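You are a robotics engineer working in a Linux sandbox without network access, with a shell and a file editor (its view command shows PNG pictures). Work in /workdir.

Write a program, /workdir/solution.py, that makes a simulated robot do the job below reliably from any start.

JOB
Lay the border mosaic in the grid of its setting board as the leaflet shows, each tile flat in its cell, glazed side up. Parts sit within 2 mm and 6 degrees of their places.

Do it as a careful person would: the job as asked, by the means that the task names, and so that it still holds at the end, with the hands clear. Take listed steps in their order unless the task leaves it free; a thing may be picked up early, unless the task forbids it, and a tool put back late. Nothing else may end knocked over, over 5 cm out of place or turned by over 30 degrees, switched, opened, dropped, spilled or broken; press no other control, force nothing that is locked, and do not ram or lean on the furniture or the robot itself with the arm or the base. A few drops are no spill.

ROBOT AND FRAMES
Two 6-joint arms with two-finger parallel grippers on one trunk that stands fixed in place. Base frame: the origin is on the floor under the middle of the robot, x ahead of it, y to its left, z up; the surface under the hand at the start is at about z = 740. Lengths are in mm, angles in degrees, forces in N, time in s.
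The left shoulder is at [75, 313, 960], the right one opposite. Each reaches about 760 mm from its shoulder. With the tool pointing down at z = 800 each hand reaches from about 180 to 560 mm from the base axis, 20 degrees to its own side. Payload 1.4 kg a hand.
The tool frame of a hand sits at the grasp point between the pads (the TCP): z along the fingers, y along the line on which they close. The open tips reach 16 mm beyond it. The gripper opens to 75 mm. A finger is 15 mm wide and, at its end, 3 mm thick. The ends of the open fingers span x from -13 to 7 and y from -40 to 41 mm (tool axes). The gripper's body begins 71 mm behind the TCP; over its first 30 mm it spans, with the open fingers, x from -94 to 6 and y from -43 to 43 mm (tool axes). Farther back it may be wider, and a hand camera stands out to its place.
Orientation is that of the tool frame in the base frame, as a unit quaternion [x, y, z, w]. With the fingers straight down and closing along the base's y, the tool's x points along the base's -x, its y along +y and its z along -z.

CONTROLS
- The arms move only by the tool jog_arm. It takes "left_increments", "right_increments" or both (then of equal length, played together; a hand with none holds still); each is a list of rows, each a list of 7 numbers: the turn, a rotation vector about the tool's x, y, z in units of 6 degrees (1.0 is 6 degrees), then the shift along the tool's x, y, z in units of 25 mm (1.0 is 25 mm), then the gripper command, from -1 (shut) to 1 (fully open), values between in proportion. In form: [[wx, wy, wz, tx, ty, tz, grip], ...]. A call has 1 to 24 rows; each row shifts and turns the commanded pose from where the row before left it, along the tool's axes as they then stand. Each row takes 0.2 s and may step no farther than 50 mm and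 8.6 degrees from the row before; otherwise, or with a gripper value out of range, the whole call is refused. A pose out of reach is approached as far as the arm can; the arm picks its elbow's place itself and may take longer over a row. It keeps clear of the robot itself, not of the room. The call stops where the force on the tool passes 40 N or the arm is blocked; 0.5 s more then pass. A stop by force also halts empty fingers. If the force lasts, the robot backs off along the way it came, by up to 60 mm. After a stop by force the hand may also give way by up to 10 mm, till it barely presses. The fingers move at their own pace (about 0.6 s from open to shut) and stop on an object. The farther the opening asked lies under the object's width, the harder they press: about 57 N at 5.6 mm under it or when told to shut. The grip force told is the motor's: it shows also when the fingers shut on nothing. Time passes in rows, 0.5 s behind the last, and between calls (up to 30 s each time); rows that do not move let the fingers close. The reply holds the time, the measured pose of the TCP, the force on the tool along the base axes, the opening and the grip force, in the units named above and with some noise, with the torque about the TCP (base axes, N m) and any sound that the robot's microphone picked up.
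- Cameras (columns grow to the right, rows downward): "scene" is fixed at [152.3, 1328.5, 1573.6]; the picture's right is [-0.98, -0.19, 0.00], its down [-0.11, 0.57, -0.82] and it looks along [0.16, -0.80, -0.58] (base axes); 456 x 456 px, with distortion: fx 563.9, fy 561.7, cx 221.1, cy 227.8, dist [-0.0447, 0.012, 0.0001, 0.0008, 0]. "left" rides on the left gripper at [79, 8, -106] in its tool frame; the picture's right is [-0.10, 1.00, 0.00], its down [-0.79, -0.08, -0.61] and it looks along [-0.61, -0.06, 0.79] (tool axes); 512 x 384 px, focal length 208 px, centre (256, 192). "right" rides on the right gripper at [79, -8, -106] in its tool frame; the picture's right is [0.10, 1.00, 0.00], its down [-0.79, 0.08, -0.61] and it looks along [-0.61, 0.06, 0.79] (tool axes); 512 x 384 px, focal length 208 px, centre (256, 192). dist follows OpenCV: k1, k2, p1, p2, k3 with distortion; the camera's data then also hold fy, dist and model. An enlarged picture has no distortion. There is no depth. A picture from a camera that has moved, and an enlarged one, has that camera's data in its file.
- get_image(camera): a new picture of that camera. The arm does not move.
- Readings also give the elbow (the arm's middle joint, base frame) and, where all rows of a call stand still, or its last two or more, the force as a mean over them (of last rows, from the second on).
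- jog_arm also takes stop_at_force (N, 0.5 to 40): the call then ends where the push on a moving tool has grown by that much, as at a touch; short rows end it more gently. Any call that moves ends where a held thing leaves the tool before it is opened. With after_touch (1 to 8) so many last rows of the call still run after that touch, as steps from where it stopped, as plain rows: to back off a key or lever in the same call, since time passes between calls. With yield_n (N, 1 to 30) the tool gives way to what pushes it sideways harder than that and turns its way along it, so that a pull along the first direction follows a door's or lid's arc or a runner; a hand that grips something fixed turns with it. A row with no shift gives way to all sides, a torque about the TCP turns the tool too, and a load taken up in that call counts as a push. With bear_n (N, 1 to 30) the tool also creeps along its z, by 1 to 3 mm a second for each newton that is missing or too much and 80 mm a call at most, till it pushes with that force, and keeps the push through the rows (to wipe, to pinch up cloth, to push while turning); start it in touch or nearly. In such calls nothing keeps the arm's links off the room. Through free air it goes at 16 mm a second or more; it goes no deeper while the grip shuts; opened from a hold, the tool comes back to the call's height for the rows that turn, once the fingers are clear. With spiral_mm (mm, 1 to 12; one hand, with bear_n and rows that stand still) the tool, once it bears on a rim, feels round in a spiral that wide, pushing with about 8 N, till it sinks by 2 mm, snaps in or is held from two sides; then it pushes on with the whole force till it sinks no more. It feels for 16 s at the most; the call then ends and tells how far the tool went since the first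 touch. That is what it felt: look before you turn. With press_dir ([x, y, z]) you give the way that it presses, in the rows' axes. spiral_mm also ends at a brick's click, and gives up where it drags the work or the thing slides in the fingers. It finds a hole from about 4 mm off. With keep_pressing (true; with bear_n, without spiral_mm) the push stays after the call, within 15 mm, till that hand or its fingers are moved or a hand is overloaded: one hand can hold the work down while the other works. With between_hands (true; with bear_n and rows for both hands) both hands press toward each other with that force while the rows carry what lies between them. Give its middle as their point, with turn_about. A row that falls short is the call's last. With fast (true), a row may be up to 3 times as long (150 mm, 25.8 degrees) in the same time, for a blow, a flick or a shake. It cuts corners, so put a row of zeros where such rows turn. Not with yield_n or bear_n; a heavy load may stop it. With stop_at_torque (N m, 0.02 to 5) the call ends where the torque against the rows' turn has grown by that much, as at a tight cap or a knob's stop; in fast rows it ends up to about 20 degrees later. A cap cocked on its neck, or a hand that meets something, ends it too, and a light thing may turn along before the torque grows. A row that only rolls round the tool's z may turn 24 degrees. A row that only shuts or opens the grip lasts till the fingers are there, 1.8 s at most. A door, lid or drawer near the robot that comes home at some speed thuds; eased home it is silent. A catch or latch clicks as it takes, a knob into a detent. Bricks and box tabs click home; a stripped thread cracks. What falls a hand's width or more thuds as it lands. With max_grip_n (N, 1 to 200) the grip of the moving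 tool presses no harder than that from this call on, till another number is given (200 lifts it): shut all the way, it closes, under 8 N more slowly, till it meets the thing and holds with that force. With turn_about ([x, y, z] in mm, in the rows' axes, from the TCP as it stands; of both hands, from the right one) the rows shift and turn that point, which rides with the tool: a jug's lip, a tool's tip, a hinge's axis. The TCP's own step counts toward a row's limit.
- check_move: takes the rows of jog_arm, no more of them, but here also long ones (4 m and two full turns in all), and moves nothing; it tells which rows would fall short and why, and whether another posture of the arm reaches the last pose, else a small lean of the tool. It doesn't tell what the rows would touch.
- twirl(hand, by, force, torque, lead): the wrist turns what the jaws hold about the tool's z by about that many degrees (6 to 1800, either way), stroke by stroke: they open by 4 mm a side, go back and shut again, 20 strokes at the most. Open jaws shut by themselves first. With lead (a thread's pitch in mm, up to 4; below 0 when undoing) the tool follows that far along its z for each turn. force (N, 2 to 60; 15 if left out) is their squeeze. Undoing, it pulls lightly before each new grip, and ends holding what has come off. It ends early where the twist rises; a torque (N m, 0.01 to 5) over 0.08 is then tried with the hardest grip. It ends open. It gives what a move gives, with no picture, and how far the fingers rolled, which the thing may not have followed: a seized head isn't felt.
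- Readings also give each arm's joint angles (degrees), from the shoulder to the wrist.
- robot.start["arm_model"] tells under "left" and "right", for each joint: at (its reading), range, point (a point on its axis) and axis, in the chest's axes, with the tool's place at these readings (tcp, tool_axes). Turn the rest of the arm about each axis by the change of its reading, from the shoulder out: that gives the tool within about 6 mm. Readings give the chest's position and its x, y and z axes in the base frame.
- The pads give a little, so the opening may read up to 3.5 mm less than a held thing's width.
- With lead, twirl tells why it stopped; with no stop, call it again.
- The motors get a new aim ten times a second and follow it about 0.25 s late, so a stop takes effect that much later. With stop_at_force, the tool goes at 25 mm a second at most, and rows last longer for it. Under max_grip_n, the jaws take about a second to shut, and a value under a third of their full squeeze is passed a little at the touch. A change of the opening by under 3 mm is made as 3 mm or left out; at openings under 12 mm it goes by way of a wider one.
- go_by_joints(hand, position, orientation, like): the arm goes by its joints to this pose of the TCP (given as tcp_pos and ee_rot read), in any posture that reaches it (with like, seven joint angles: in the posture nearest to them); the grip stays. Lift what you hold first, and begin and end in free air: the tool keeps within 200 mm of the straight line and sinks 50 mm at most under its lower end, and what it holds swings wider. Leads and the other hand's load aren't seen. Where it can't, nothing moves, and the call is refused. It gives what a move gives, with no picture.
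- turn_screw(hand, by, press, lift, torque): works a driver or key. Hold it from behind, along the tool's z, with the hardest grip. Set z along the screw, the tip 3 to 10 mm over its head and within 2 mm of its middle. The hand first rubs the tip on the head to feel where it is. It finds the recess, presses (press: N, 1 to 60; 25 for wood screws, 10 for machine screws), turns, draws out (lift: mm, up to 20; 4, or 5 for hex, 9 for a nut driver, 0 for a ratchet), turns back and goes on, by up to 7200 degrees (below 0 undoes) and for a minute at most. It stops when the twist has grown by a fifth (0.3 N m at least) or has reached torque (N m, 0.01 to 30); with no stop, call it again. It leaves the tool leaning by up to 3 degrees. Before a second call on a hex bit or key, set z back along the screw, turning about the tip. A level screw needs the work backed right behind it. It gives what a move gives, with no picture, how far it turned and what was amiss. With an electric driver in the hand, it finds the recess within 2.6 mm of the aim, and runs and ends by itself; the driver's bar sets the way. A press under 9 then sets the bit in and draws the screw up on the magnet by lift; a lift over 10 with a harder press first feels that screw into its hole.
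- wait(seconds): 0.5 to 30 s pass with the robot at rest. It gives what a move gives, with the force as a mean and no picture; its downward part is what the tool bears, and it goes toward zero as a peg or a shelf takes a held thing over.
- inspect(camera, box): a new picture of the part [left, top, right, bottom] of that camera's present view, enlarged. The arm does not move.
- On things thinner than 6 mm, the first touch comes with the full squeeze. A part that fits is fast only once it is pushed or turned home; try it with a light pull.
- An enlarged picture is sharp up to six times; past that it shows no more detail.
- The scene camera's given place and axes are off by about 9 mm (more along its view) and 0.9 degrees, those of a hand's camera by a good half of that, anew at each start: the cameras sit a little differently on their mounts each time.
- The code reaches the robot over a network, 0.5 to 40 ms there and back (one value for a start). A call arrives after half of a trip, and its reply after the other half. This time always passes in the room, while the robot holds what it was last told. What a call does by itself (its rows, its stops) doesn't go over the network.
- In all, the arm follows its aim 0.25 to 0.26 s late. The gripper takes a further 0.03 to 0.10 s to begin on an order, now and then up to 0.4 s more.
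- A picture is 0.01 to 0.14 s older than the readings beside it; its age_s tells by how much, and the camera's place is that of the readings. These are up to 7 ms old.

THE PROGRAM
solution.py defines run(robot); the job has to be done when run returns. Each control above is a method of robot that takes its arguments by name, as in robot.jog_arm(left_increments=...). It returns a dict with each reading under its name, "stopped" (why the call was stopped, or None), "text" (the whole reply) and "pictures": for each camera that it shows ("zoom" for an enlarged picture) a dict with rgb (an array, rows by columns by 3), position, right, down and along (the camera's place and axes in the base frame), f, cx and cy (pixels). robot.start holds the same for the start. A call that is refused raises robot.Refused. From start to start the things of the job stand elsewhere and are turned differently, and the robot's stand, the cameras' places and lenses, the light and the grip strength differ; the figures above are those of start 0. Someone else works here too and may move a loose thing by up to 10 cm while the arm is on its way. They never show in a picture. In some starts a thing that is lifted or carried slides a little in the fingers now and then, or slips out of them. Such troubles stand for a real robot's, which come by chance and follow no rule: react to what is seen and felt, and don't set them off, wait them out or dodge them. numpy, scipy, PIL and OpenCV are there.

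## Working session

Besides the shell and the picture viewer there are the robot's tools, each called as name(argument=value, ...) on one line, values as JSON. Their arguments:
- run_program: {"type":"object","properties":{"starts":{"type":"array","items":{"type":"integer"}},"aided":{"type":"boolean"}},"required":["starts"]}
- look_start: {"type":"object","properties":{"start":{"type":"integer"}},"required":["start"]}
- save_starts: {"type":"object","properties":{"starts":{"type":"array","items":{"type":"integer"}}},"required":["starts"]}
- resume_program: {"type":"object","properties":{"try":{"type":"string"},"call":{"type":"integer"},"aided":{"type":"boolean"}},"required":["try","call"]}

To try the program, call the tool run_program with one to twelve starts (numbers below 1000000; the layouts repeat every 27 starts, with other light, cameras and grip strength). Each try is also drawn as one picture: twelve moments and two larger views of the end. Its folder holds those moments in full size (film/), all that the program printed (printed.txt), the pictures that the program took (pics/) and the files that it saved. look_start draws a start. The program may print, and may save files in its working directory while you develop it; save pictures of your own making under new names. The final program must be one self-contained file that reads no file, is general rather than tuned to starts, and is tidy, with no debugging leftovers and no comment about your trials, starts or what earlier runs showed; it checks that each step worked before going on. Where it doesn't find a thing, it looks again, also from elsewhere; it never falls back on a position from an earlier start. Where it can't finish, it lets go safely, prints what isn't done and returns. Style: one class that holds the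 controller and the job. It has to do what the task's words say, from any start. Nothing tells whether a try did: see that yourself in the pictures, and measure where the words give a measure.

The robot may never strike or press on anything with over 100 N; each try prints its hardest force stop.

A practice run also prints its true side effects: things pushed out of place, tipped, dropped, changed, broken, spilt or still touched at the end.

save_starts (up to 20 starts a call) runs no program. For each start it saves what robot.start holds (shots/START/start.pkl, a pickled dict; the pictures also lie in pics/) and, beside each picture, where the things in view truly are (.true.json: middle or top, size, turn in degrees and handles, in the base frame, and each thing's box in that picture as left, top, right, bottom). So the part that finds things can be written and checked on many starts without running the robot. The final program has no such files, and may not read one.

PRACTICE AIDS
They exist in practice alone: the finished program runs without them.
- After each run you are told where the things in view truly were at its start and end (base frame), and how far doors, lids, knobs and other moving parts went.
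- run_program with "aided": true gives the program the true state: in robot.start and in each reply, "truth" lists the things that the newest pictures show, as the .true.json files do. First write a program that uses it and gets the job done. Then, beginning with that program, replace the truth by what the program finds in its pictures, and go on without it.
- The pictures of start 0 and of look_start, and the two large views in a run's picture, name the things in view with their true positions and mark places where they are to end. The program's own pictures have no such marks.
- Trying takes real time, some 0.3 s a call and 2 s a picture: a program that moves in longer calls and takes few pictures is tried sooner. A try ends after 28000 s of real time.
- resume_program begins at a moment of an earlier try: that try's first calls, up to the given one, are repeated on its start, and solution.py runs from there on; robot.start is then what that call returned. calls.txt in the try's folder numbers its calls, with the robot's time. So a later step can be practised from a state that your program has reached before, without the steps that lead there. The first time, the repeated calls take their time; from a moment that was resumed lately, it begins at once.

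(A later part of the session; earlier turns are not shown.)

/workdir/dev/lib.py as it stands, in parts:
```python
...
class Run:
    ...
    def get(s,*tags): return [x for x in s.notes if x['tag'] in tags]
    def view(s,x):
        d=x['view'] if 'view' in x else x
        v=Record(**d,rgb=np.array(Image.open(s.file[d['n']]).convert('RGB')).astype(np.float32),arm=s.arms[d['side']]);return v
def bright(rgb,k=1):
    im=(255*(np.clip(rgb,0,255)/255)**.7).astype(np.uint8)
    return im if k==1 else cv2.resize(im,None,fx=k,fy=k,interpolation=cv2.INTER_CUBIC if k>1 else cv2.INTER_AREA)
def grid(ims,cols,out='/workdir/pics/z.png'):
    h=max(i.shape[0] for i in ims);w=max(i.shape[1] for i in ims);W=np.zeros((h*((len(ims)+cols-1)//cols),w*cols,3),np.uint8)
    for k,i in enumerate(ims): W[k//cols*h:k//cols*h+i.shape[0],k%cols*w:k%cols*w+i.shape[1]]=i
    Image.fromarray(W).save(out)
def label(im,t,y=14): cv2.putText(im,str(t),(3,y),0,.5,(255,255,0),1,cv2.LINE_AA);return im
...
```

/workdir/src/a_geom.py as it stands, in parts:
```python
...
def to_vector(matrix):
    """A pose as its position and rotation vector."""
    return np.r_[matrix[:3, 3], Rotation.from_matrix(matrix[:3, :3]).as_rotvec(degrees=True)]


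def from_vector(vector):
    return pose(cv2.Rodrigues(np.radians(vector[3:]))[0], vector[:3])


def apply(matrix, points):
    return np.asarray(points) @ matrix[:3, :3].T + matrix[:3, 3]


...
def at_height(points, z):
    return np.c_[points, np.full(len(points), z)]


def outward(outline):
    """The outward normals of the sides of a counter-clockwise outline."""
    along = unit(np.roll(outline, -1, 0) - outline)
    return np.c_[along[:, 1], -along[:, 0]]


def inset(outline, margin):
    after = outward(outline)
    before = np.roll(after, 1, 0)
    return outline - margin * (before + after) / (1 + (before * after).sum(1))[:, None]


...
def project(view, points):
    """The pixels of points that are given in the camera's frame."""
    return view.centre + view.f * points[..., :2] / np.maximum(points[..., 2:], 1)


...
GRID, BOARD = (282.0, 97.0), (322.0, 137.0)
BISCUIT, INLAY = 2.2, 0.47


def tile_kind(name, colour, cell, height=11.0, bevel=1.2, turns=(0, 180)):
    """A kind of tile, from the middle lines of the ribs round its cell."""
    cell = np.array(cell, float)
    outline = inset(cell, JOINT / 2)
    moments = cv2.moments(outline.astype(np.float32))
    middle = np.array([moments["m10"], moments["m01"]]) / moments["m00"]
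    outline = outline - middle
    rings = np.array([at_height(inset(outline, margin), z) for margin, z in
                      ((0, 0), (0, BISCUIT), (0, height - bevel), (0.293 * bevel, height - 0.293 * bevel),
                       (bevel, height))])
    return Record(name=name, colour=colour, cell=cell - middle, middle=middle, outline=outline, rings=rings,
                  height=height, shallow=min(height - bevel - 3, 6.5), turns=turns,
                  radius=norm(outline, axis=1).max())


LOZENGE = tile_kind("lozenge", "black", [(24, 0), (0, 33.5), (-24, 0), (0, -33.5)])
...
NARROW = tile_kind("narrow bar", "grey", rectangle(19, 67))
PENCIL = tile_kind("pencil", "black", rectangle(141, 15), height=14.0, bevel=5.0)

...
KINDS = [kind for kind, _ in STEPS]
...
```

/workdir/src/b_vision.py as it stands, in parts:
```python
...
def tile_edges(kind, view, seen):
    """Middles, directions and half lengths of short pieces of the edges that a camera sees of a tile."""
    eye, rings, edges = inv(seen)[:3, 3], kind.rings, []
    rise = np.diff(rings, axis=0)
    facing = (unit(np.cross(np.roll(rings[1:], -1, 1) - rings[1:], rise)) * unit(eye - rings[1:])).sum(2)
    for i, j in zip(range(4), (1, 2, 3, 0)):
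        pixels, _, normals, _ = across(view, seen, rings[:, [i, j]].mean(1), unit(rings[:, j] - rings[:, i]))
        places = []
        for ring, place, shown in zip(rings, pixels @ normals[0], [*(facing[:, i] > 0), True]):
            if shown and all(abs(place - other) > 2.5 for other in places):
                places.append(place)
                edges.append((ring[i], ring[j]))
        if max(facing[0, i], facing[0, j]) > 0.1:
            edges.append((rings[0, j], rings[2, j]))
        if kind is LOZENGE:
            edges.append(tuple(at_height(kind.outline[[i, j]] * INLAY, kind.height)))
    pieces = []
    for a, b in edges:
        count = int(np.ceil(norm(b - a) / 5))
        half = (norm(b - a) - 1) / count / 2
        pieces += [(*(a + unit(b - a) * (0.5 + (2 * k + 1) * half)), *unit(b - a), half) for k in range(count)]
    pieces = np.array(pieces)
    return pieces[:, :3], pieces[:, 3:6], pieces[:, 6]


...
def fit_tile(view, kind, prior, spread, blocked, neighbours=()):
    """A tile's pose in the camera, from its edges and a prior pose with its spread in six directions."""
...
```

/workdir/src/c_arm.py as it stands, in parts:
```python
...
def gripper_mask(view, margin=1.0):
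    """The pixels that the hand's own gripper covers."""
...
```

```bash
cd /workdir; cut -c1-200 runs/011_start0/log.txt | tail -n +151 | grep -v "lined up" ; echo; cut -c1-200 runs/011_start9/log.txt
```

```text
 461  450.3    ribs 122 0.85 [-0.01 -1.19 -0.34 -0.1   0.14 -0.09] tile [ 0.03 -0.32  0.34  0.11  0.21  0.02] 0.43
 464  452.8    ribs 180 0.95 [-0.31 -1.25 -0.25  0.03 -0.01 -0.17] tile [ 0.15 -0.32 -1.86  0.63 -6.62 -0.47] 0.43
 464  452.8 LAID wide bar [ 0.44 -0.26 -1.95  0.51 -6.48 -0.39] [-3.6  -0.89 -0.3  -3.  ]
 466  456.7 TILE narrow bar [440.2  585.11 169.17] moved [0. 0.] (3.5, 0, np.float64(63.99999999999616))
 468  458.0    locate [-2.25  2.88 -2.   -0.07  0.81 -0.2 ] 0.63
 474  463.5    gripped 63.10 of 64.00 [ 1.39  0.68 -0.44 -0.08  0.32  0.16]
 476  467.5    ribs 93 1.00 [ 0.03 -0.27 -0.84  0.   -0.07  0.29] tile [ 0.08 -0.06  1.57  0.07  2.33  0.11] 0.63
 490  476.8    ribs 77 1.00 [-0.33 -0.65 -0.19  0.01 -0.06  0.04] tile [-0.02  0.15  0.38 -0.05  0.16  0.01] 0.64
 495  479.8    ribs 79 1.00 [-0.73 -0.22 -0.26 -0.01 -0.06  0.12] tile [ 0.16  0.09  0.22 -0.06  0.1  -0.02] 0.64
 499  482.1    ribs 77 0.99 [-0.53 -0.29 -0.34  0.01 -0.05  0.06] tile [ 0.05 -0.02  0.26 -0.04 -0.1  -0.03] 0.65
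 502  484.5    ribs 94 0.92 [-0.15  0.06 -0.28  0.05 -0.08 -0.13] tile [ 0.92  0.72  0.13  0.04  0.87 -0.26] 0.53
 502  484.5 LAID narrow bar [ 0.55  0.37  0.07 -0.01  0.9  -0.07] [ 0.2  -0.05 -0.06  0.2 ]
 504  489.7 TILE narrow bar [ 402.04 -137.64   98.23] moved [ 0.95 -0.03] (3.5, -10, np.float64(15.999999999999794))
 506  494.5 TROUBLE the narrow bar isn't where it was
 508  499.6 TILE narrow bar [ 403.37 -137.96  103.68] moved [ 1.33 -0.31] (3.5, -10, np.float64(15.999999999999794))
 510  504.7 TROUBLE the narrow bar isn't where it was
 512  510.0 TILE narrow bar [ 402.24 -139.32   98.23] moved [-1.13 -1.36] (3.5, -10, np.float64(15.999999999999794))
 514  515.0 TROUBLE the narrow bar isn't where it was
 516  520.3 TILE narrow bar [ 403.54 -138.15  103.68] moved [1.3  1.17] (3.5, -10, np.float64(15.999999999999794))
 518  525.3    locate [ 2.84  6.17 -0.89  0.08 -0.27 -3.32] 0.42
 523  529.9 TROUBLE the fingers didn't get down beside the narrow bar
 525  535.2 TILE narrow bar [ 400.91 -141.01   98.23] moved [ 4.04 -4.15] (3.5, -10, np.float64(15.999999999999794))
 527  540.2 TROUBLE the narrow bar isn't where it was
 529  545.5 TILE narrow bar [ 400.14 -140.42   98.23] moved [-0.77  0.59] (3.5, -10, np.float64(15.999999999999794))
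 531  550.5 TROUBLE the narrow bar isn't where it was
 533  555.8 TILE narrow bar [ 403.32 -137.8   103.68] moved [3.18 2.62] (3.5, -10, np.float64(15.999999999999794))
 535  560.5 TROUBLE the narrow bar isn't where it was
 537  565.9 TILE narrow bar [ 402.08 -139.98   98.23] moved [-1.24 -2.17] (3.5, -10, np.float64(15.999999999999794))
 539  570.7 TROUBLE the narrow bar isn't where it was
 541  574.6 TILE pencil [481.24 361.87  96.16] moved [ 1.1  -0.61] (3.5, 0, np.float64(11.999999999999934))
 543  576.6    locate [-0.41  2.56 -0.8  -0.12 -0.06  0.56] 0.35
 549  582.8    gripped 11.30 of 12.00 [ 0.38 -0.68  0.43  0.13  0.26 -0.12]
 551  588.1    ribs 85 0.88 [ 1.45 -1.19  0.07 -0.09  0.1  -0.23] tile [ 0.23 -0.49 -0.01 -1.71 -0.03 -0.07] 0.37
 563  595.7    ribs 62 0.87 [-0.1  -0.91  0.58 -0.13  0.05 -0.  ] tile [-0.02 -0.09  0.02  0.22 -0.13 -0.01] 0.36
 574  603.1    ribs 80 0.87 [ 0.18 -0.63  0.23 -0.07  0.07 -0.07] tile [ 0.01  0.37  0.21 -0.04 -0.21 -0.04] 0.31
 580  606.9    ribs 75 0.88 [ 0.37 -1.01 -0.   -0.08  0.05 -0.18] tile [-0.14 -0.3  -0.25  0.09  0.28  0.18] 0.34
 583  609.0    ribs 96 0.79 [ 0.33 -0.05  1.12 -0.12  0.01  0.  ] tile [ 0.19  1.72 -0.62 -5.08 -0.62  0.1 ] 0.49
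 583  609.0 LAID pencil [ 0.23  0.76 -1.74 -5.03 -0.58 -0.08] [-1.91 -0.52 -1.57 -2.97]
 585  611.3 TILE pencil [558.88 324.7   62.37] moved [-0.44 -4.43] (6.0, 0, np.float64(11.999999999999934))
 587  613.5    locate [-0.05  0.22 -4.72 -0.22 -0.07 -2.75] 0.37
 593  619.1    gripped 11.30 of 12.00 [-0.01 -0.44 -0.84  0.18  0.15  0.02]
 595  624.5 TROUBLE the ribs of the grid weren't seen
 605  637.2 TILE pencil [478.79 153.41  93.56] moved [-0.05  6.76] (6.0, 0, np.float64(11.999999999999934))
 607  639.4    locate [-1.56  0.77 -3.7  -0.23  0.03 -1.15] 0.36
 613  645.4    gripped 11.30 of 12.00 [-0.09 -0.71 -0.27 -0.06  0.06  0.2 ]
 616  651.9    ribs 52 1.00 [-1.59 -0.66 -0.59 -0.09 -0.04  0.  ] tile [ 0.38 -0.07  1.44 -1.8  -1.41 -0.14] 0.33
 626  659.0    ribs 49 0.96 [-3.1  -1.36  0.52  0.03 -0.05  0.02] tile [-0.03 -0.04  0.06  0.08  0.14 -0.29] 0.36
 637  666.3 TROUBLE the ribs of the grid weren't seen
 663  700.0 Traceback (most recent call last):
  File "solution.py", line 1181, in run
    try: main(SPY)
         ~~~~^^^^^
  File "solution.py", line 1201, in main
    try: m.advance(kind)
         ~~~~~~~~~^^^^^^
  File "solution.py", line 1133, in advance
    tile = min((tile for tile in self.tiles if tile.kind is kind), key=lambda tile: norm(tile.pose[:3, 3] - point))
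ValueError: min() iterable argument is empty


  35   38.0 calibrated [ 2.68 -0.49  1.05  3.27  0.56 -0.66  0.27 -5.06 -6.21  0.45 -0.78 -0.55] [ 2.2  -0.67  0.66 -2.43  1.23 -1.54 -1.74  4.78  6.24 -0.28  0.21  0.15] [348.19 164.71 765.19   0.   
  61   67.1 survey [2, 4, 3, 2, 4, 2]
  63   70.3 TILE lozenge [272.18 585.03  52.39] moved [6.81 3.16] (3.5, 0, np.float64(36.019817406657914))
  65   71.9 TROUBLE the lozenge isn't where it was
  67   73.3 TILE lozenge [320.43 632.43  52.39] moved [48.25 47.41] (3.5, 0, np.float64(36.019817406657914))
  69   74.9    locate [ 0.08 -1.22  0.25  0.13 -0.54 -1.88] 0.43
  73   79.1    gripped 35.10 of 36.02 [-1.47  1.26 -0.06 -0.07  0.03  0.05]
  75   82.6    ribs 219 0.98 [-1.19 -1.81 -1.69 -0.1   0.38 -0.03] tile [-0.54 -1.24  0.48 -0.06 -1.45  0.09] 0.43
  78   84.1       lined up after 2 [ 0.12  0.23 15.02 -0.21 -1.    0.03] 0.24 fingers 14.89
  86   90.2       lined up after 8 [-0.04 -0.14  4.74 -0.21 -1.   -0.01] 0.12 fingers 4.62
  87   90.2    ribs 202 1.00 [-0.36 -1.96 -1.5  -0.09  0.37 -0.02] tile [-0.09 -0.1  -0.09 -0.03  0.07  0.05] 0.43
  92   93.9       lined up after 4 [-0.05 -0.21  4.56 -0.24 -0.95 -0.19] 0.25 fingers 4.53
  93   93.9    ribs 200 0.99 [ 0.1  -1.93 -1.66 -0.08  0.36 -0.25] tile [ 0.25 -0.12 -0.22  0.04  0.04 -0.02] 0.43
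  96   96.1       lined up after 2 [-0.2   0.02  4.53 -0.08 -0.89 -0.09] 0.19 fingers 4.73
  97   96.1    ribs 199 0.99 [ 0.67 -2.01 -1.32 -0.13  0.34 -0.3 ] tile [-0.09 -0.22  0.15 -0.11 -0.14  0.05] 0.42
  98   96.9       lined up after 1 [-0.25  0.08  5.   -0.35 -1.09  0.01] 0.25 fingers 5.04
  99   97.6       lined up after 1 [-0.07 -0.02  4.8  -0.34 -1.09  0.01] 0.06 fingers 4.84
 100   97.6    ribs 202 0.99 [ 0.45 -2.03 -1.46 -0.12  0.36 -0.27] tile [-0.04  0.06  0.01  0.07  0.06 -0.03] 0.42
 100   97.6       lined up after 0 [-0.33  0.03  4.96 -0.26 -1.01 -0.05] 0.29 fingers 4.98
 100   97.6       lined up after 0 [-0.33  0.03  4.96 -0.26 -1.01 -0.05] 0.29 fingers 4.98
 103  100.0    ribs 248 0.99 [-0.47 -1.9  -1.57 -0.14  0.38 -0.2 ] tile [-0.87  0.97  1.96  1.9   3.12  0.08] 0.39
 103  100.0 LAID lozenge [-1.78  1.1   2.07  1.88  3.13  0.01] [0.86 3.08 3.28 1.06]
 106  105.8 TILE lozenge [ 603.61 -136.92   58.21] moved [7.   1.01] None
 106  105.8 FERRY ('right', 20, array([289.98, -68.55, 118.21]))
 108  107.1    locate [ 4.97 -0.12  0.99  0.36  0.33 -3.  ] 0.34
 113  112.4    gripped 35.10 of 36.02 [ 0.2   0.7  -0.1  -0.12  0.    0.13]
 120  127.1 Traceback (most recent call last):
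  File "solution.py", line 1181, in run
    try: main(SPY)
         ~~~~^^^^^
  File "solution.py", line 1201, in main
    try: m.advance(kind)
         ~~~~~~~~~^^^^^^
  File "solution.py", line 1133, in advance
    tile = min((tile for tile in self.tiles if tile.kind is kind), key=lambda tile: norm(tile.pose[:3, 3] - point))
ValueError: min() iterable argument is empty
```

View /workdir/runs/011_start0/film.png

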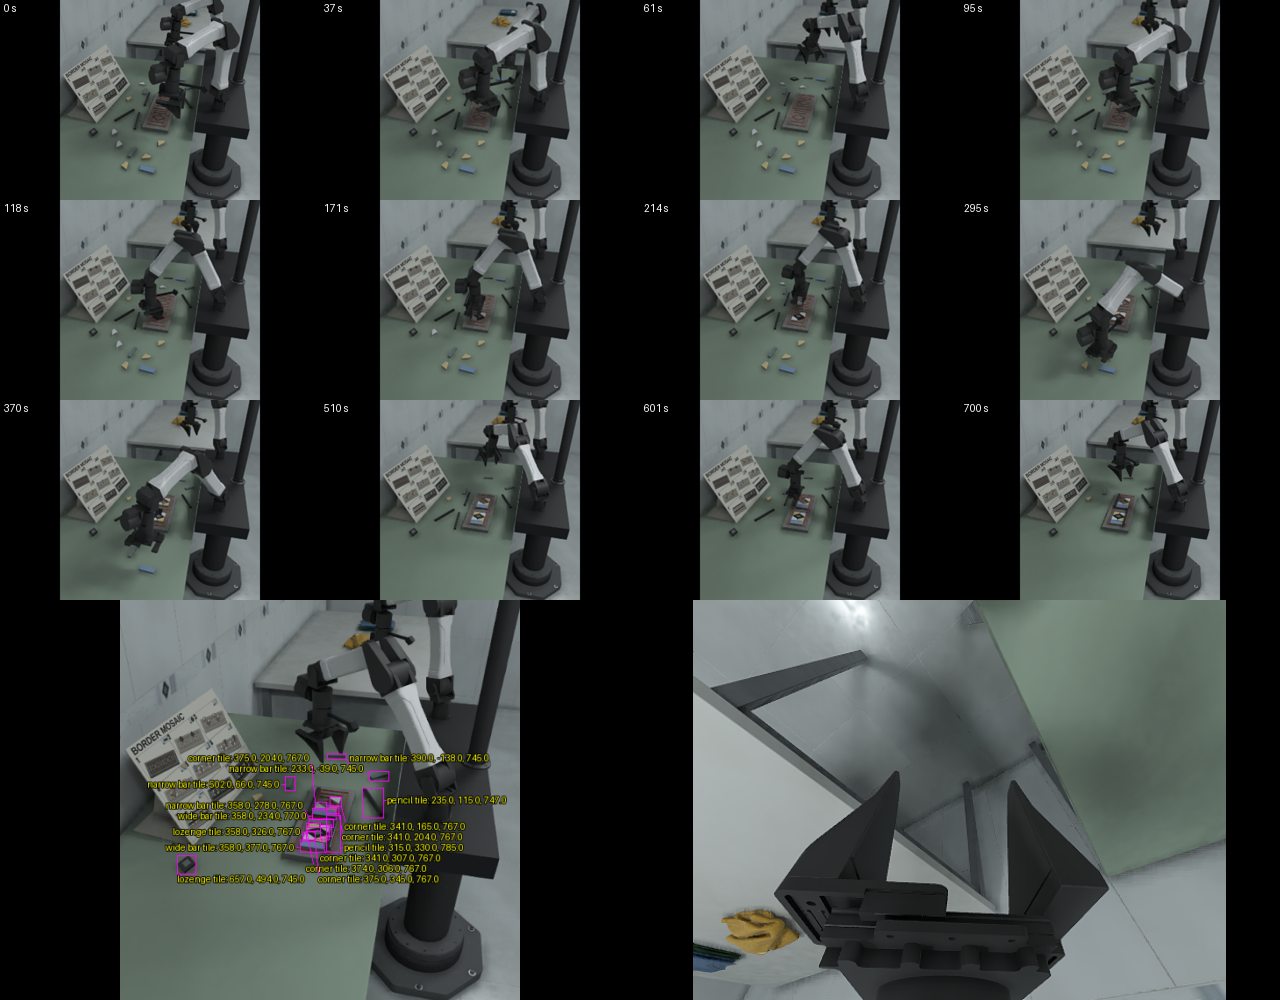

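```bash
cd /workdir; cat > dev/t5.py <<'E'
exec(open('dev/lib.py').read())
R=Run('011_start0');K={k.name:k for k in KINDS}
ims=[]
for x in R.get('shape'):
    v=R.view(x);print(x['kind'],v.rgb.shape,v.f)
    im=bright(v.rgb);ims.append(label(im,x['kind']))
grid(ims,3)
E
python3 dev/t5.py
```

```text
lozenge (384, 512, 3) 1246.6
white corner (384, 512, 3) 1246.6
yellow corner (384, 512, 3) 1237.0
wide bar (384, 512, 3) 1246.6
narrow bar (384, 512, 3) 1246.6
pencil (384, 512, 3) 1246.6
```

View /workdir/pics/z.png

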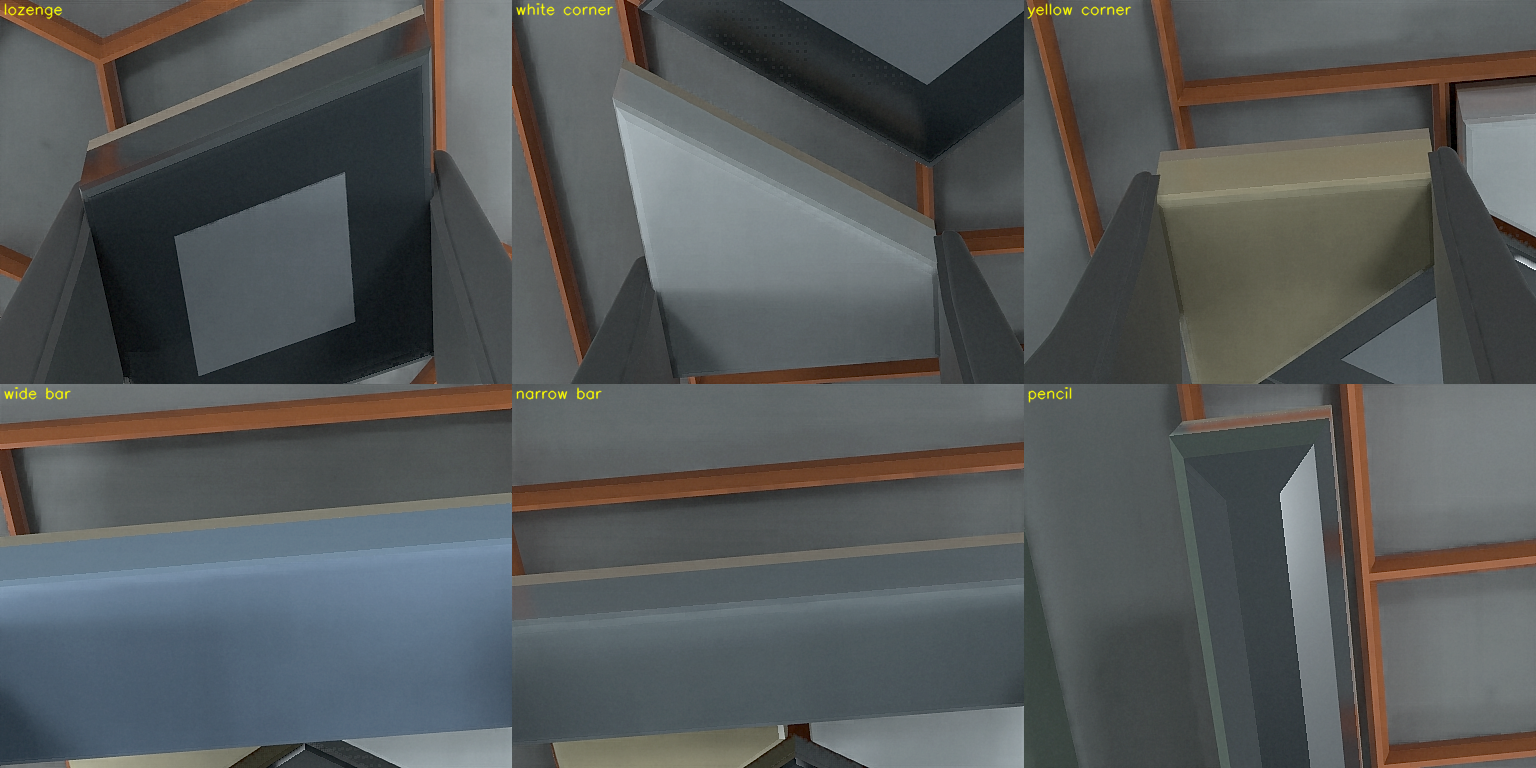

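```bash
cd /workdir; cat > dev/t5.py <<'E'
exec(open('dev/lib.py').read())
R=Run('011_start0');K={k.name:k for k in KINDS}
ims=[]
def wire(im,v,kind,seen,k=1):
    for r,c in zip(kind.rings,[(255,0,0),(255,255,0),(0,255,0),(0,255,255),(255,0,255)]):
        for a,b in zip(r,np.roll(r,-1,0)):
            L=norm(b-a)
            for t in np.arange(0,L,2.0):
                p=project(v,apply(seen,a+(b-a)*t/L))*k-.5
                cv2.circle(im,(int(p[0]*16),int(p[1]*16)),12,c,-1,cv2.LINE_AA,4)
    return im
for x in R.get('shape'):
    v=R.view(x);kind=K[x['kind']]
    v.arm.errors=v.errors
    f=fit_tile(v,kind,x['fit'],[.3,.3,.3,.5,.5,.5],gripper_mask(v,.3))
    print(x['kind'],to_vector(inv(x['fit'])@f.pose),f.score)
    if x['kind'] in('lozenge','yellow corner','pencil','narrow bar'):
        im=bright(v.rgb,1.5);ims.append(label(wire(im,v,kind,f.pose,1.5),x['kind']))
grid(ims,2)
E
python3 dev/t5.py
```

```text
lozenge [ 0.41  0.76  0.43 -0.31  0.31 -0.19] 0.468025006509137
white corner [ 0.02 -0.11 -0.07  0.06 -0.08 -0.02] 0.6611373979972339
yellow corner [ 0.13  0.    0.14  0.04  0.44 -0.04] 0.5848337870286158
wide bar [ 0.09 -0.   -0.09  0.01 -0.48  0.01] 0.5962290705048976
narrow bar [0.15 0.   0.09 0.01 0.08 0.05] 0.6120845585615717
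pencil [ 0.2  -0.08  0.07 -0.29 -0.07 -0.13] 0.4365892220097651
```

View /workdir/pics/z.png

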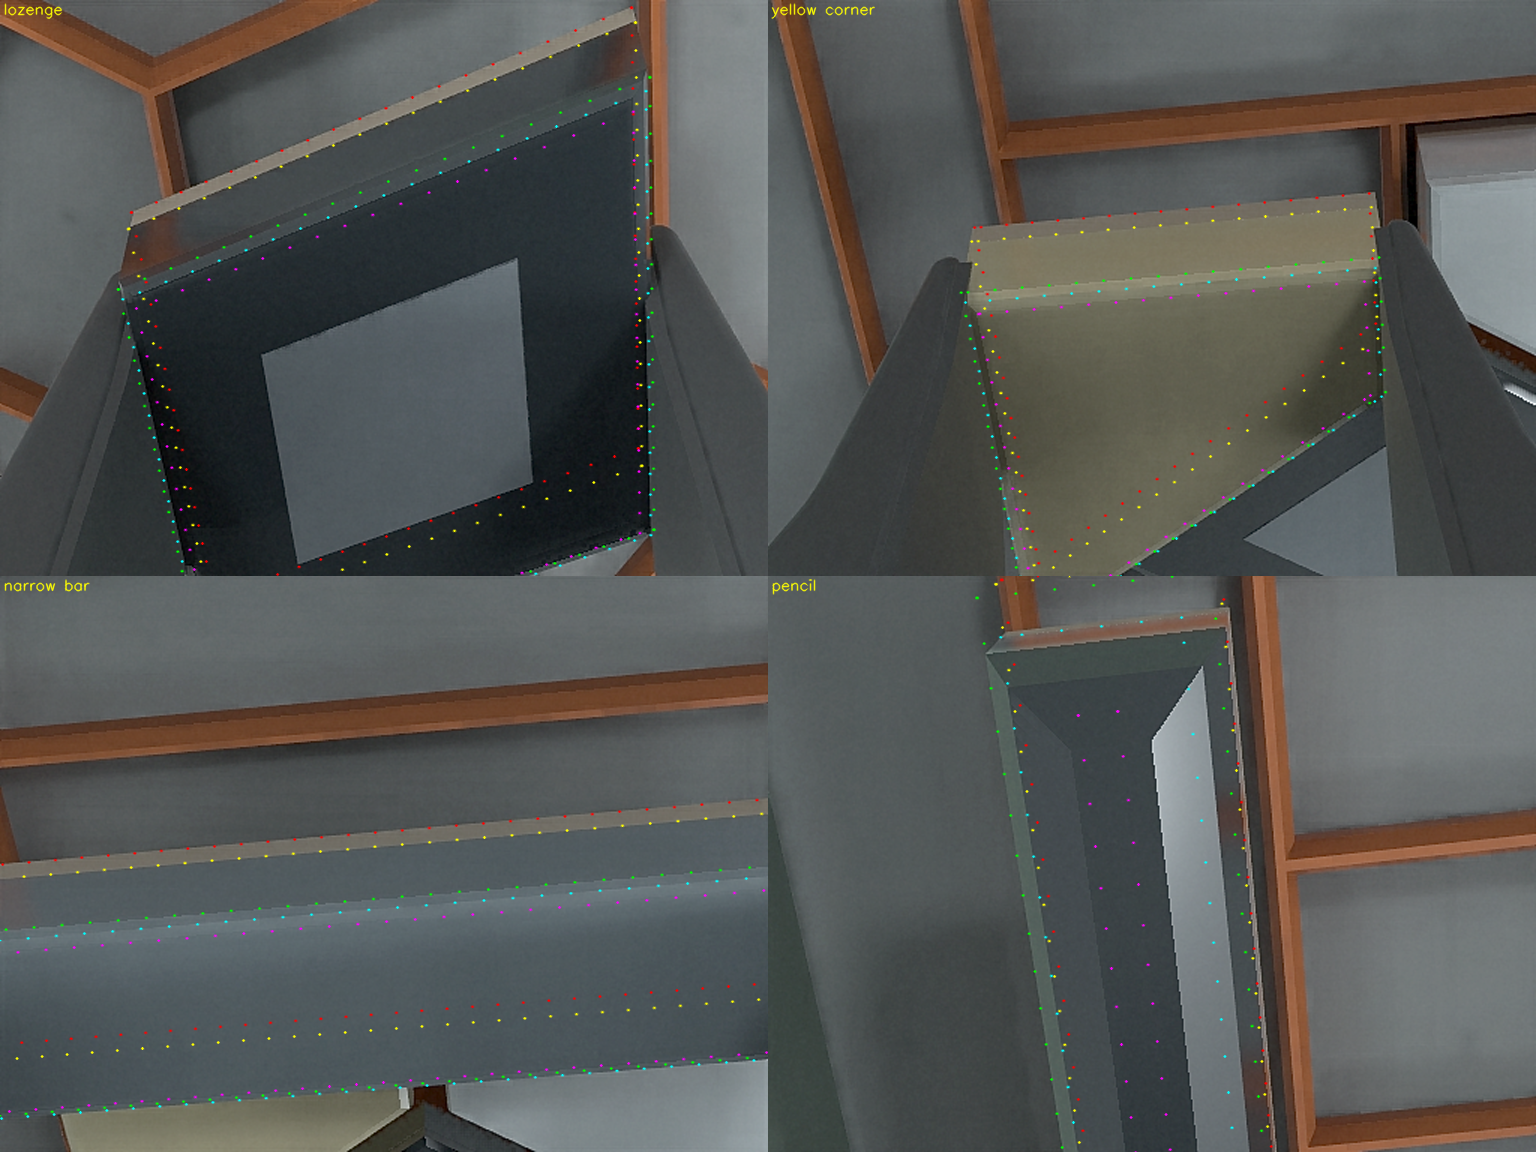

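```bash
cd /workdir; cat > dev/t6.py <<'E'
exec(open('dev/lib.py').read())
R=Run('011_start0');K={k.name:k for k in KINDS}
S={x['kind']:x for x in R.get('shape')}
ims=[]
v=R.view(S['pencil']);ims.append(bright(v.rgb[0:140,130:330],5))
v=R.view(S['lozenge']);ims.append(bright(v.rgb[110:250,60:260]*1.6,5));ims.append(bright(v.rgb[0:140,300:500]*1.6,5));ims.append(bright(v.rgb[244:384,280:480]*1.6,5))
grid(ims,2)
E
python3 dev/t6.py
```

```text
(no output)
```

View /workdir/pics/z.png

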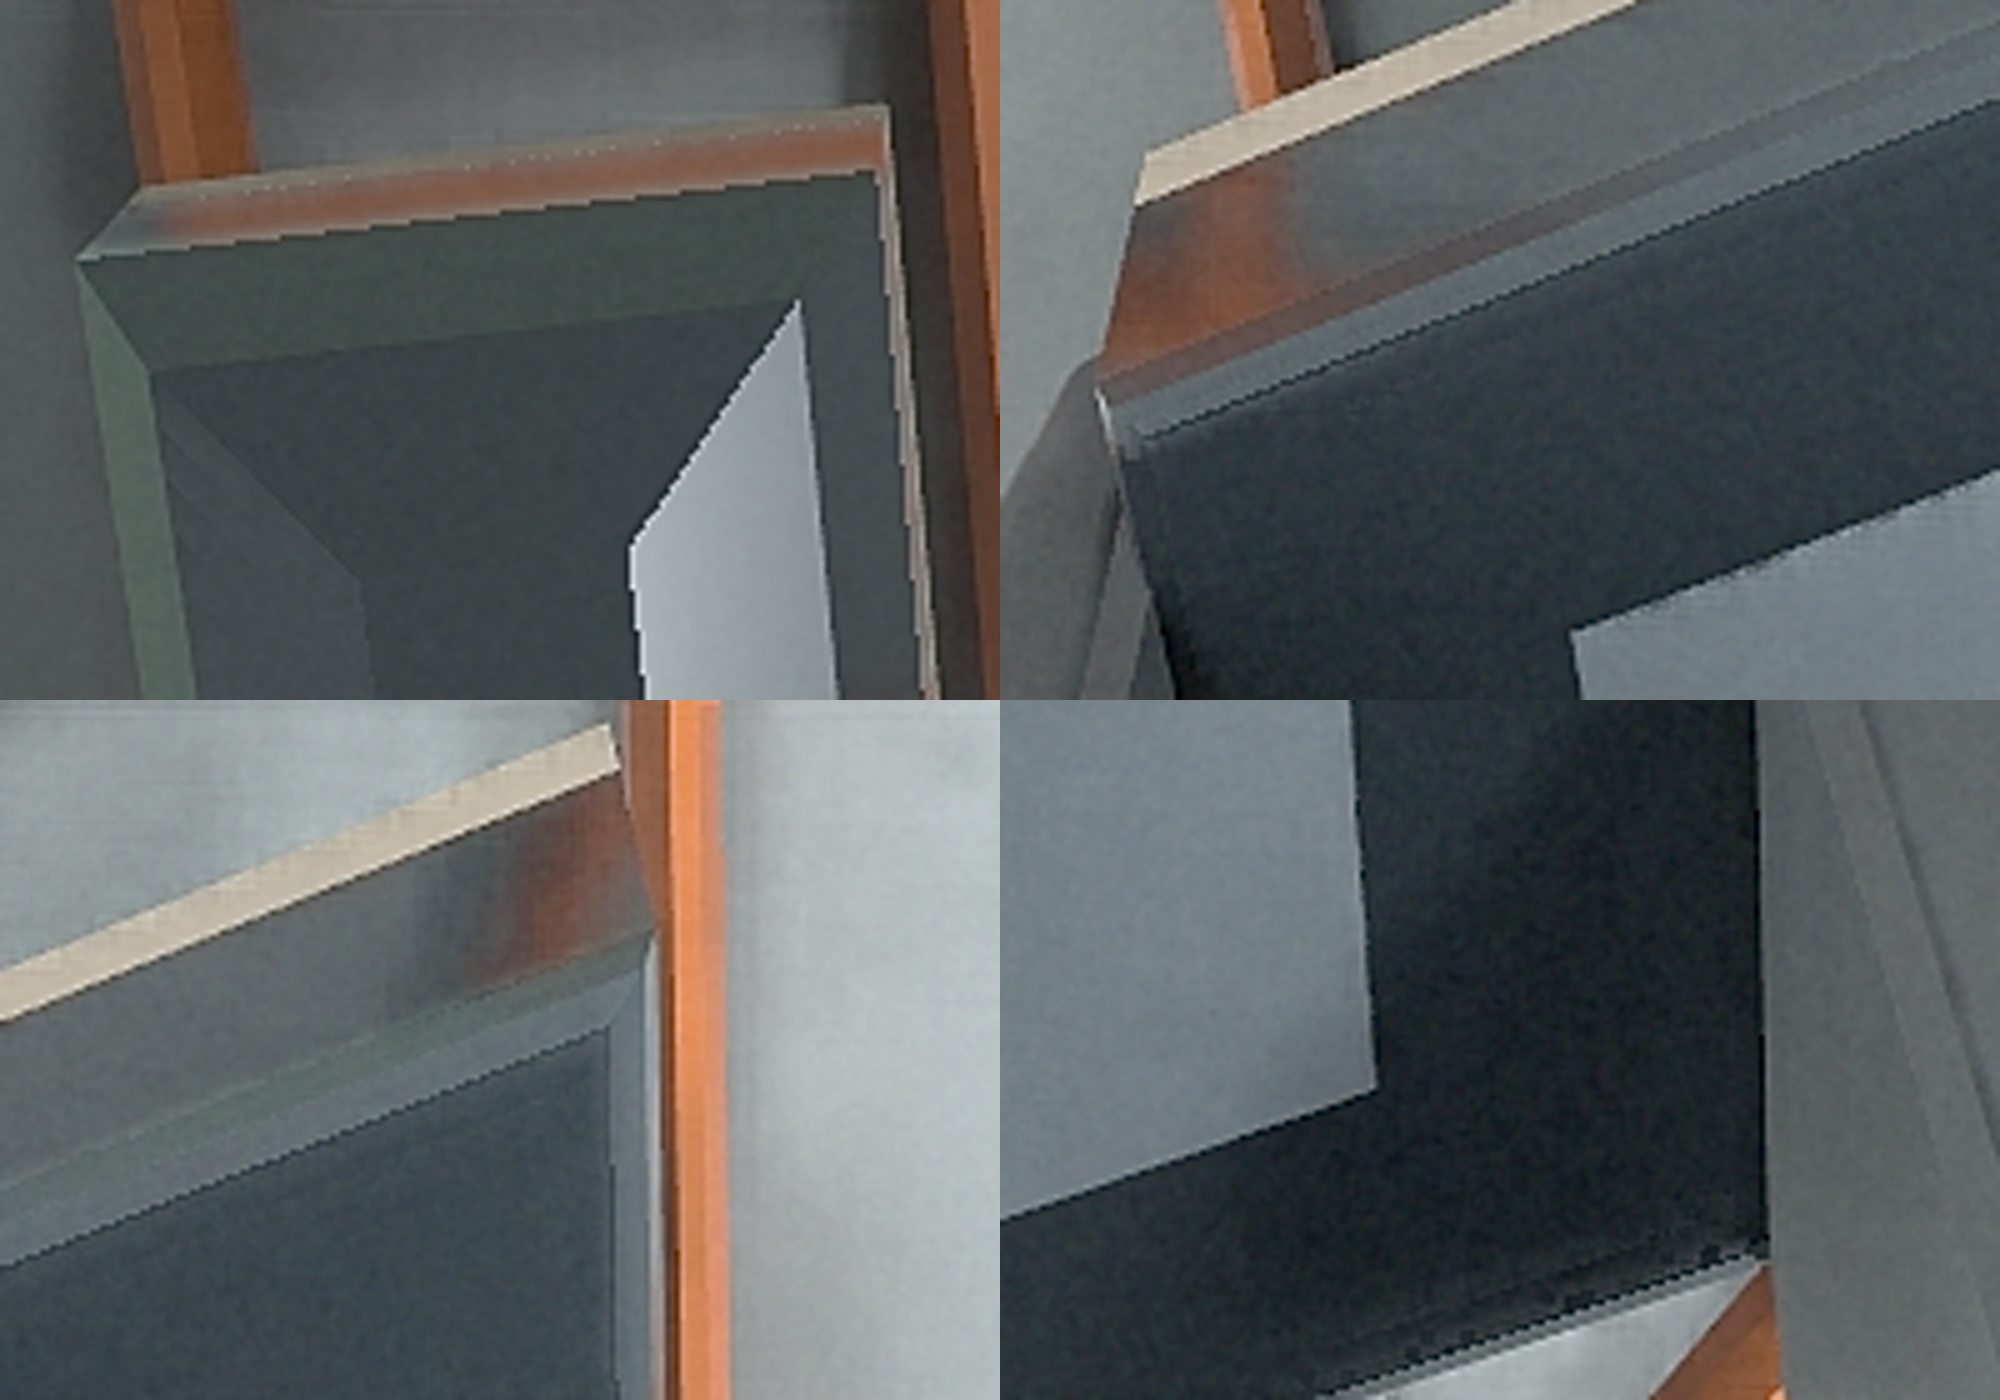

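```bash
cd /workdir; cat > dev/t6.py <<'E'
exec(open('dev/lib.py').read())
R=Run('011_start0');K={k.name:k for k in KINDS}
S={x['kind']:x for x in R.get('shape')}
x=S['pencil'];v=R.view(x);kind=PENCIL
obs=np.array([[(145,186),(886,104)],[(77,260),(877,170)],[(150,372),(799,299)],[(360,583),(632,545)]])/5+[130,0]
P=project(v,apply(x['fit'],kind.rings[0]));idx=[norm(P-o,axis=1).argmin() for o in obs[0]];print(idx)
def res(p):
    seen=x['fit']@from_vector(p[:6]);r=p[6]
    rings=np.array([at_height(inset(kind.outline,m),z) for m,z in((0,0),(0,14-r),(p[7],14-p[7]),(r,14))])
    return np.r_[(project(v,apply(seen,rings[:,idx]))-obs).ravel()/.4,p[:6]/[5,5,5,3,3,3]]
s=least_squares(res,[0]*6+[4.2,1.2]);print(s.x,s.fun)
x=S['lozenge'];v=R.view(x);kind=LOZENGE
A=(np.array([(1147,154),(1135,208),(1104,363),(1098,392),(1143,440),(1571,632)])-[1000,0])/5+[60,110]
B=(np.array([(610,725),(620,768),(659,925),(655,940),(610,1027)])-[0,700])/5+[300,0]
I=np.array([A[-1],np.array((517,258))/1.5,(np.array((1379,1087))-[1000,700])/5+[280,244],np.array((297,563))/1.5])
P=project(v,apply(x['fit'],kind.rings[0]));ia,ib=[norm(P-o,axis=1).argmin() for o in(A[0],B[0])]
P=project(v,apply(x['fit'],at_height(kind.outline*.47,11)));ii=[norm(P-o,axis=1).argmin() for o in I]
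def res(p):
    seen=x['fit']@from_vector(p[:6]);r,bis,sc,h=p[6:]
    rings=np.array([at_height(inset(kind.outline,m),z) for m,z in((0,0),(0,bis),(0,11-r),(.293*r,11-.293*r),(r,11))])
    return np.r_[(project(v,apply(seen,rings[:,ia]))-A[:5]).ravel()/.4,(project(v,apply(seen,rings[:,ib]))-B).ravel()/.4,(project(v,apply(seen,at_height(kind.outline*sc,h)[ii]))-I).ravel()/.4,p[:6]/[5,5,5,3,3,3]]
s=least_squares(res,[0]*6+[1.2,2.2,.47,11]);print(s.x,s.x[8]*100,s.fun, kind.outline)
E
python3 dev/t6.py
```

```text
[np.int64(2), np.int64(1)]
[-1.9  -0.59  3.87  1.62  0.36 -0.02  3.99  1.22] [ 0.57  0.39 -0.37 -0.68 -1.09  0.69  0.22  0.27  0.36 -0.1   0.47  0.04  0.18 -2.38 -0.33  1.75 -0.38 -0.12  0.77  0.54  0.12 -0.01]
[ 0.67  0.63  0.79 -2.97 -2.85 -0.35  1.11  2.73  0.5  10.47] 49.586879012433826 [ 2.2  -3.88  0.58 -0.77 -5.16  5.72  4.37  5.32  2.52 -4.06  0.14 -4.11  1.91  0.56  1.37 -4.64 -2.95  8.36  0.01 -2.84  3.17 -2.7  -1.67 -2.72 -5.84  2.03 -0.81  3.85  0.13  0.13  0.16 -0.99 -0.95
 -0.12] [[ 22.15   0.  ]
 [  0.    30.92]
 [-22.15   0.  ]
 [  0.   -30.92]]
```

```bash
cd /workdir; cat >> dev/t6.py <<'E'
print(ia,ib,ii)
def res(p):
    seen=x['fit']@from_vector(p[:6]);r,bis,sc,h,zs,rm,zm,asp=p[6:]
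    o=kind.outline*[1,asp];o=o*36.02/(2*(outward(o)*o).sum(1)[0])
    rings=np.array([at_height(inset(o,m),z) for m,z in((0,0),(0,bis),(0,zs),(rm,zm),(r,11))])
    return np.r_[(project(v,apply(seen,rings[:,ia]))-A[:5]).ravel()/.4,(project(v,apply(seen,rings[:,ib]))-B).ravel()/.4,(project(v,apply(seen,at_height(o*sc,h)[ii]))-I).ravel()/.4,p[:6]/[5,5,5,3,3,3]]
s=least_squares(res,[0]*6+[1.2,2.2,.47,11,9.8,.35,10.65,1],loss='soft_l1');print(s.x,s.x[8]*100,s.x[-1]*100,s.fun)
E
python3 dev/t6.py
```

```text
[np.int64(2), np.int64(1)]
[-1.9  -0.59  3.87  1.62  0.36 -0.02  3.99  1.22] [ 0.57  0.39 -0.37 -0.68 -1.09  0.69  0.22  0.27  0.36 -0.1   0.47  0.04  0.18 -2.38 -0.33  1.75 -0.38 -0.12  0.77  0.54  0.12 -0.01]
[ 0.67  0.63  0.79 -2.97 -2.85 -0.35  1.11  2.73  0.5  10.47] 49.586879012433826 [ 2.2  -3.88  0.58 -0.77 -5.16  5.72  4.37  5.32  2.52 -4.06  0.14 -4.11  1.91  0.56  1.37 -4.64 -2.95  8.36  0.01 -2.84  3.17 -2.7  -1.67 -2.72 -5.84  2.03 -0.81  3.85  0.13  0.13  0.16 -0.99 -0.95
 -0.12] [[ 22.15   0.  ]
 [  0.    30.92]
 [-22.15   0.  ]
 [  0.   -30.92]]
2 1 [np.int64(2), np.int64(1), np.int64(0), np.int64(3)]
[ 0.68  0.63  0.51 -1.94 -1.95 -0.2   0.98  2.48  0.5  10.42  9.06  0.08  9.95  1.  ] 50.0796041817542 99.70300369713217 [ 1.04 -2.43  0.5  -0.9  -2.37  1.68  0.17 -0.41 -0.59  0.9  -1.49 -1.27 -0.2   2.42 -1.96 -5.08  0.54  0.38  2.7   1.44  1.99 -0.51  0.17 -0.79 -2.84  0.33  0.58  1.75  0.14  0.13  0.1  -0.65 -0.65
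 -0.07]
```

```bash
cd /workdir; cat > dev/t7.py <<'E'
exec(open('dev/lib.py').read())
import inspect as _i
K={k.name:k for k in KINDS}
src=open('src/b_vision.py').read().replace("at_height(kind.outline[[i, j]] * INLAY, kind.height)","at_height(kind.outline[[i, j]] * INLAY, INLAYZ)")
exec(src);INLAYZ=11;INLAY=.5
name=sys.argv[1];kind=K[name]
D=[]
for rn in('011_start0','011_start9'):
    R=Run(rn);last=None
    for x in R.get('shape','locate','measure'):
        if x['kind']!=name: continue
        v=R.view(x);v.arm.errors=v.errors
        key=(x['tag'],round(v.width))
        if key==last and x['tag']=='measure': continue
        last=key
        D.append([v,x['fit'],gripper_mask(v,.5)])
D=D[:14];print(len(D))
def score(p):
    global INLAYZ
    bis,zs,rm,zm,r,zt,INLAYZ=p
    kind.rings=np.array([at_height(inset(kind.outline,m),z) for m,z in((0,0),(0,bis),(0,zs),(rm,zm),(r,zt))])
    return np.array([fit_tile(v,kind,f,[.6,.6,.6,.8,.8,.6],b).score for v,f,b in D])
p=np.array([2.2,9.8,.35,10.65,1.2,11,11.]);best=score(p).mean();print(best)
for rnd in range(2):
  for i in (0,1,2,3,4,5,6):
    if i==6 and kind is not LOZENGE: continue
    row=[]
    for d in(-.6,-.3,-.15,0,.15,.3,.6):
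        q=p.copy();q[i]+=d
        row.append((score(q).mean() if q[2]>=0 else 0,d))
    s,d=max(row);p[i]+=d;print(i,np.array([r[0] for r in row])*100,p,flush=True)
E
(python3 dev/t7.py lozenge > /tmp/a.txt &  python3 dev/t7.py "white corner" > /tmp/b.txt; wait); cat /tmp/a.txt /tmp/b.txt
```

```text
12
0.5431263936142587
0 [49.32 51.81 53.14 54.31 54.6  54.17 53.37] [ 2.35  9.8   0.35 10.65  1.2  11.   11.  ]
1 [52.77 53.77 54.58 54.6  55.1  55.13 53.23] [ 2.35 10.1   0.35 10.65  1.2  11.   11.  ]
2 [ 0.   52.52 53.79 55.13 55.54 53.74 56.82] [ 2.35 10.1   0.95 10.65  1.2  11.   11.  ]
3 [54.77 55.03 55.73 56.82 57.32 58.49 57.79] [ 2.35 10.1   0.95 10.95  1.2  11.   11.  ]
4 [61.37 60.01 58.95 58.49 56.93 57.01 47.38] [ 2.35 10.1   0.95 10.95  0.6  11.   11.  ]
5 [63.88 61.97 62.12 61.37 61.59 61.77 63.45] [ 2.35 10.1   0.95 10.95  0.6  10.4  11.  ]
6 [58.46 61.08 62.93 63.88 64.84 64.38 61.01] [ 2.35 10.1   0.95 10.95  0.6  10.4  11.15]
0 [59.4  61.79 63.74 64.84 64.93 64.29 61.98] [ 2.5  10.1   0.95 10.95  0.6  10.4  11.15]
1 [62.41 64.36 64.85 64.93 64.54 62.22 58.86] [ 2.5  10.1   0.95 10.95  0.6  10.4  11.15]
2 [62.36 64.72 64.9  64.93 64.91 64.86 64.86] [ 2.5  10.1   0.95 10.95  0.6  10.4  11.15]
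3 [64.86 64.86 64.88 64.93 64.88 64.73 63.21] [ 2.5  10.1   0.95 10.95  0.6  10.4  11.15]
4 [67.66 66.25 66.57 64.93 60.65 56.28 55.1 ] [ 2.5  10.1   0.95 10.95  0.   10.4  11.15]
5 [67.71 67.71 67.71 67.66 67.55 65.7  64.42] [ 2.5  10.1   0.95 10.95  0.   10.25 11.15]
6 [62.28 66.08 66.99 67.71 67.27 65.3  61.89] [ 2.5  10.1   0.95 10.95  0.   10.25 11.15]
14
0.5884906609423278
0 [54.5  54.47 56.91 58.85 60.34 60.9  57.15] [ 2.5   9.8   0.35 10.65  1.2  11.   11.  ]
1 [52.48 54.57 58.2  60.9  61.41 59.71 54.91] [ 2.5   9.95  0.35 10.65  1.2  11.   11.  ]
2 [ 0.   54.92 59.86 61.41 59.87 57.7  58.36] [ 2.5   9.95  0.35 10.65  1.2  11.   11.  ]
3 [59.08 59.83 60.61 61.41 60.18 57.74 52.75] [ 2.5   9.95  0.35 10.65  1.2  11.   11.  ]
4 [73.84 64.56 62.26 61.41 60.68 58.18 56.95] [ 2.5   9.95  0.35 10.65  0.6  11.   11.  ]
5 [74.83 75.   73.9  73.84 73.18 71.08 66.64] [ 2.5   9.95  0.35 10.65  0.6  10.7  11.  ]
0 [67.41 72.27 74.75 75.   73.57 70.68 65.9 ] [ 2.5   9.95  0.35 10.65  0.6  10.7  11.  ]
1 [66.66 72.64 75.56 75.   71.09 71.03 69.3 ] [ 2.5   9.8   0.35 10.65  0.6  10.7  11.  ]
2 [ 0.   65.38 69.55 75.56 71.31 66.98 66.51] [ 2.5   9.8   0.35 10.65  0.6  10.7  11.  ]
3 [65.87 68.52 73.72 75.56 72.12 67.62 63.49] [ 2.5   9.8   0.35 10.65  0.6  10.7  11.  ]
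4 [73.52 76.77 76.06 75.56 72.52 67.5  61.01] [ 2.5   9.8   0.35 10.65  0.3  10.7  11.  ]
5 [76.44 77.37 77.69 76.77 74.98 74.12 72.73] [ 2.5   9.8   0.35 10.65  0.3  10.55 11.  ]
```

```bash
cd /workdir; sed -i 's/BISCUIT, INLAY = 2.2, 0.47/BISCUIT, INLAY = 2.5, 0.5/; s/height=11.0, bevel=1.2/height=11.0, bevel=0.8/; s/height=14.0, bevel=5.0/height=14.0, bevel=4.0/; s/0.293 \* bevel/0.3 * bevel/g' src/a_geom.py
cat > dev/t5.py <<'E'
exec(open('dev/lib.py').read())
R=Run('011_start0');K={k.name:k for k in KINDS}
ims=[]
def wire(im,v,kind,seen,k=1):
    for r,c in zip(kind.rings,[(255,0,0),(255,255,0),(0,255,0),(0,255,255),(255,0,255)]):
        for a,b in zip(r,np.roll(r,-1,0)):
            L=norm(b-a)
            for t in np.arange(0,L,2.0):
                p=project(v,apply(seen,a+(b-a)*t/L))*k-.5
                cv2.circle(im,(int(p[0]*16),int(p[1]*16)),12,c,-1,cv2.LINE_AA,4)
    return im
for x in R.get('shape'):
    v=R.view(x);kind=K[x['kind']]
    v.arm.errors=v.errors
    f=fit_tile(v,kind,x['fit'],[1,1,1,1,1,1],gripper_mask(v,.3))
    print(x['kind'],to_vector(inv(x['fit'])@f.pose),f.score)
    if x['kind'] in('lozenge','yellow corner','white corner','narrow bar'):
        im=bright(v.rgb[:220,50:450]*1.3,2.2);v.centre=v.centre-[50,0];ims.append(label(wire(im,v,kind,f.pose,2.2),x['kind']))
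grid(ims,2)
E
python3 dev/t5.py
```

```text
lozenge [ 0.88  0.36 -0.26 -1.6  -2.07 -0.11] 0.6163232915110601
white corner [-0.06  0.02  0.05 -0.28  0.35 -0.1 ] 0.6214324449370314
yellow corner [ 0.14  0.07 -0.04 -0.02  0.08  0.14] 0.6076018560201631
wide bar [-0.04  0.    0.09 -0.09 -0.63 -0.05] 0.5872612130538192
narrow bar [ 0.36  0.    0.29 -0.02 -0.12  0.08] 0.5608226779683598
pencil [ 0.   -0.44  1.46  1.16 -1.45 -0.17] 0.7633242816204319
```

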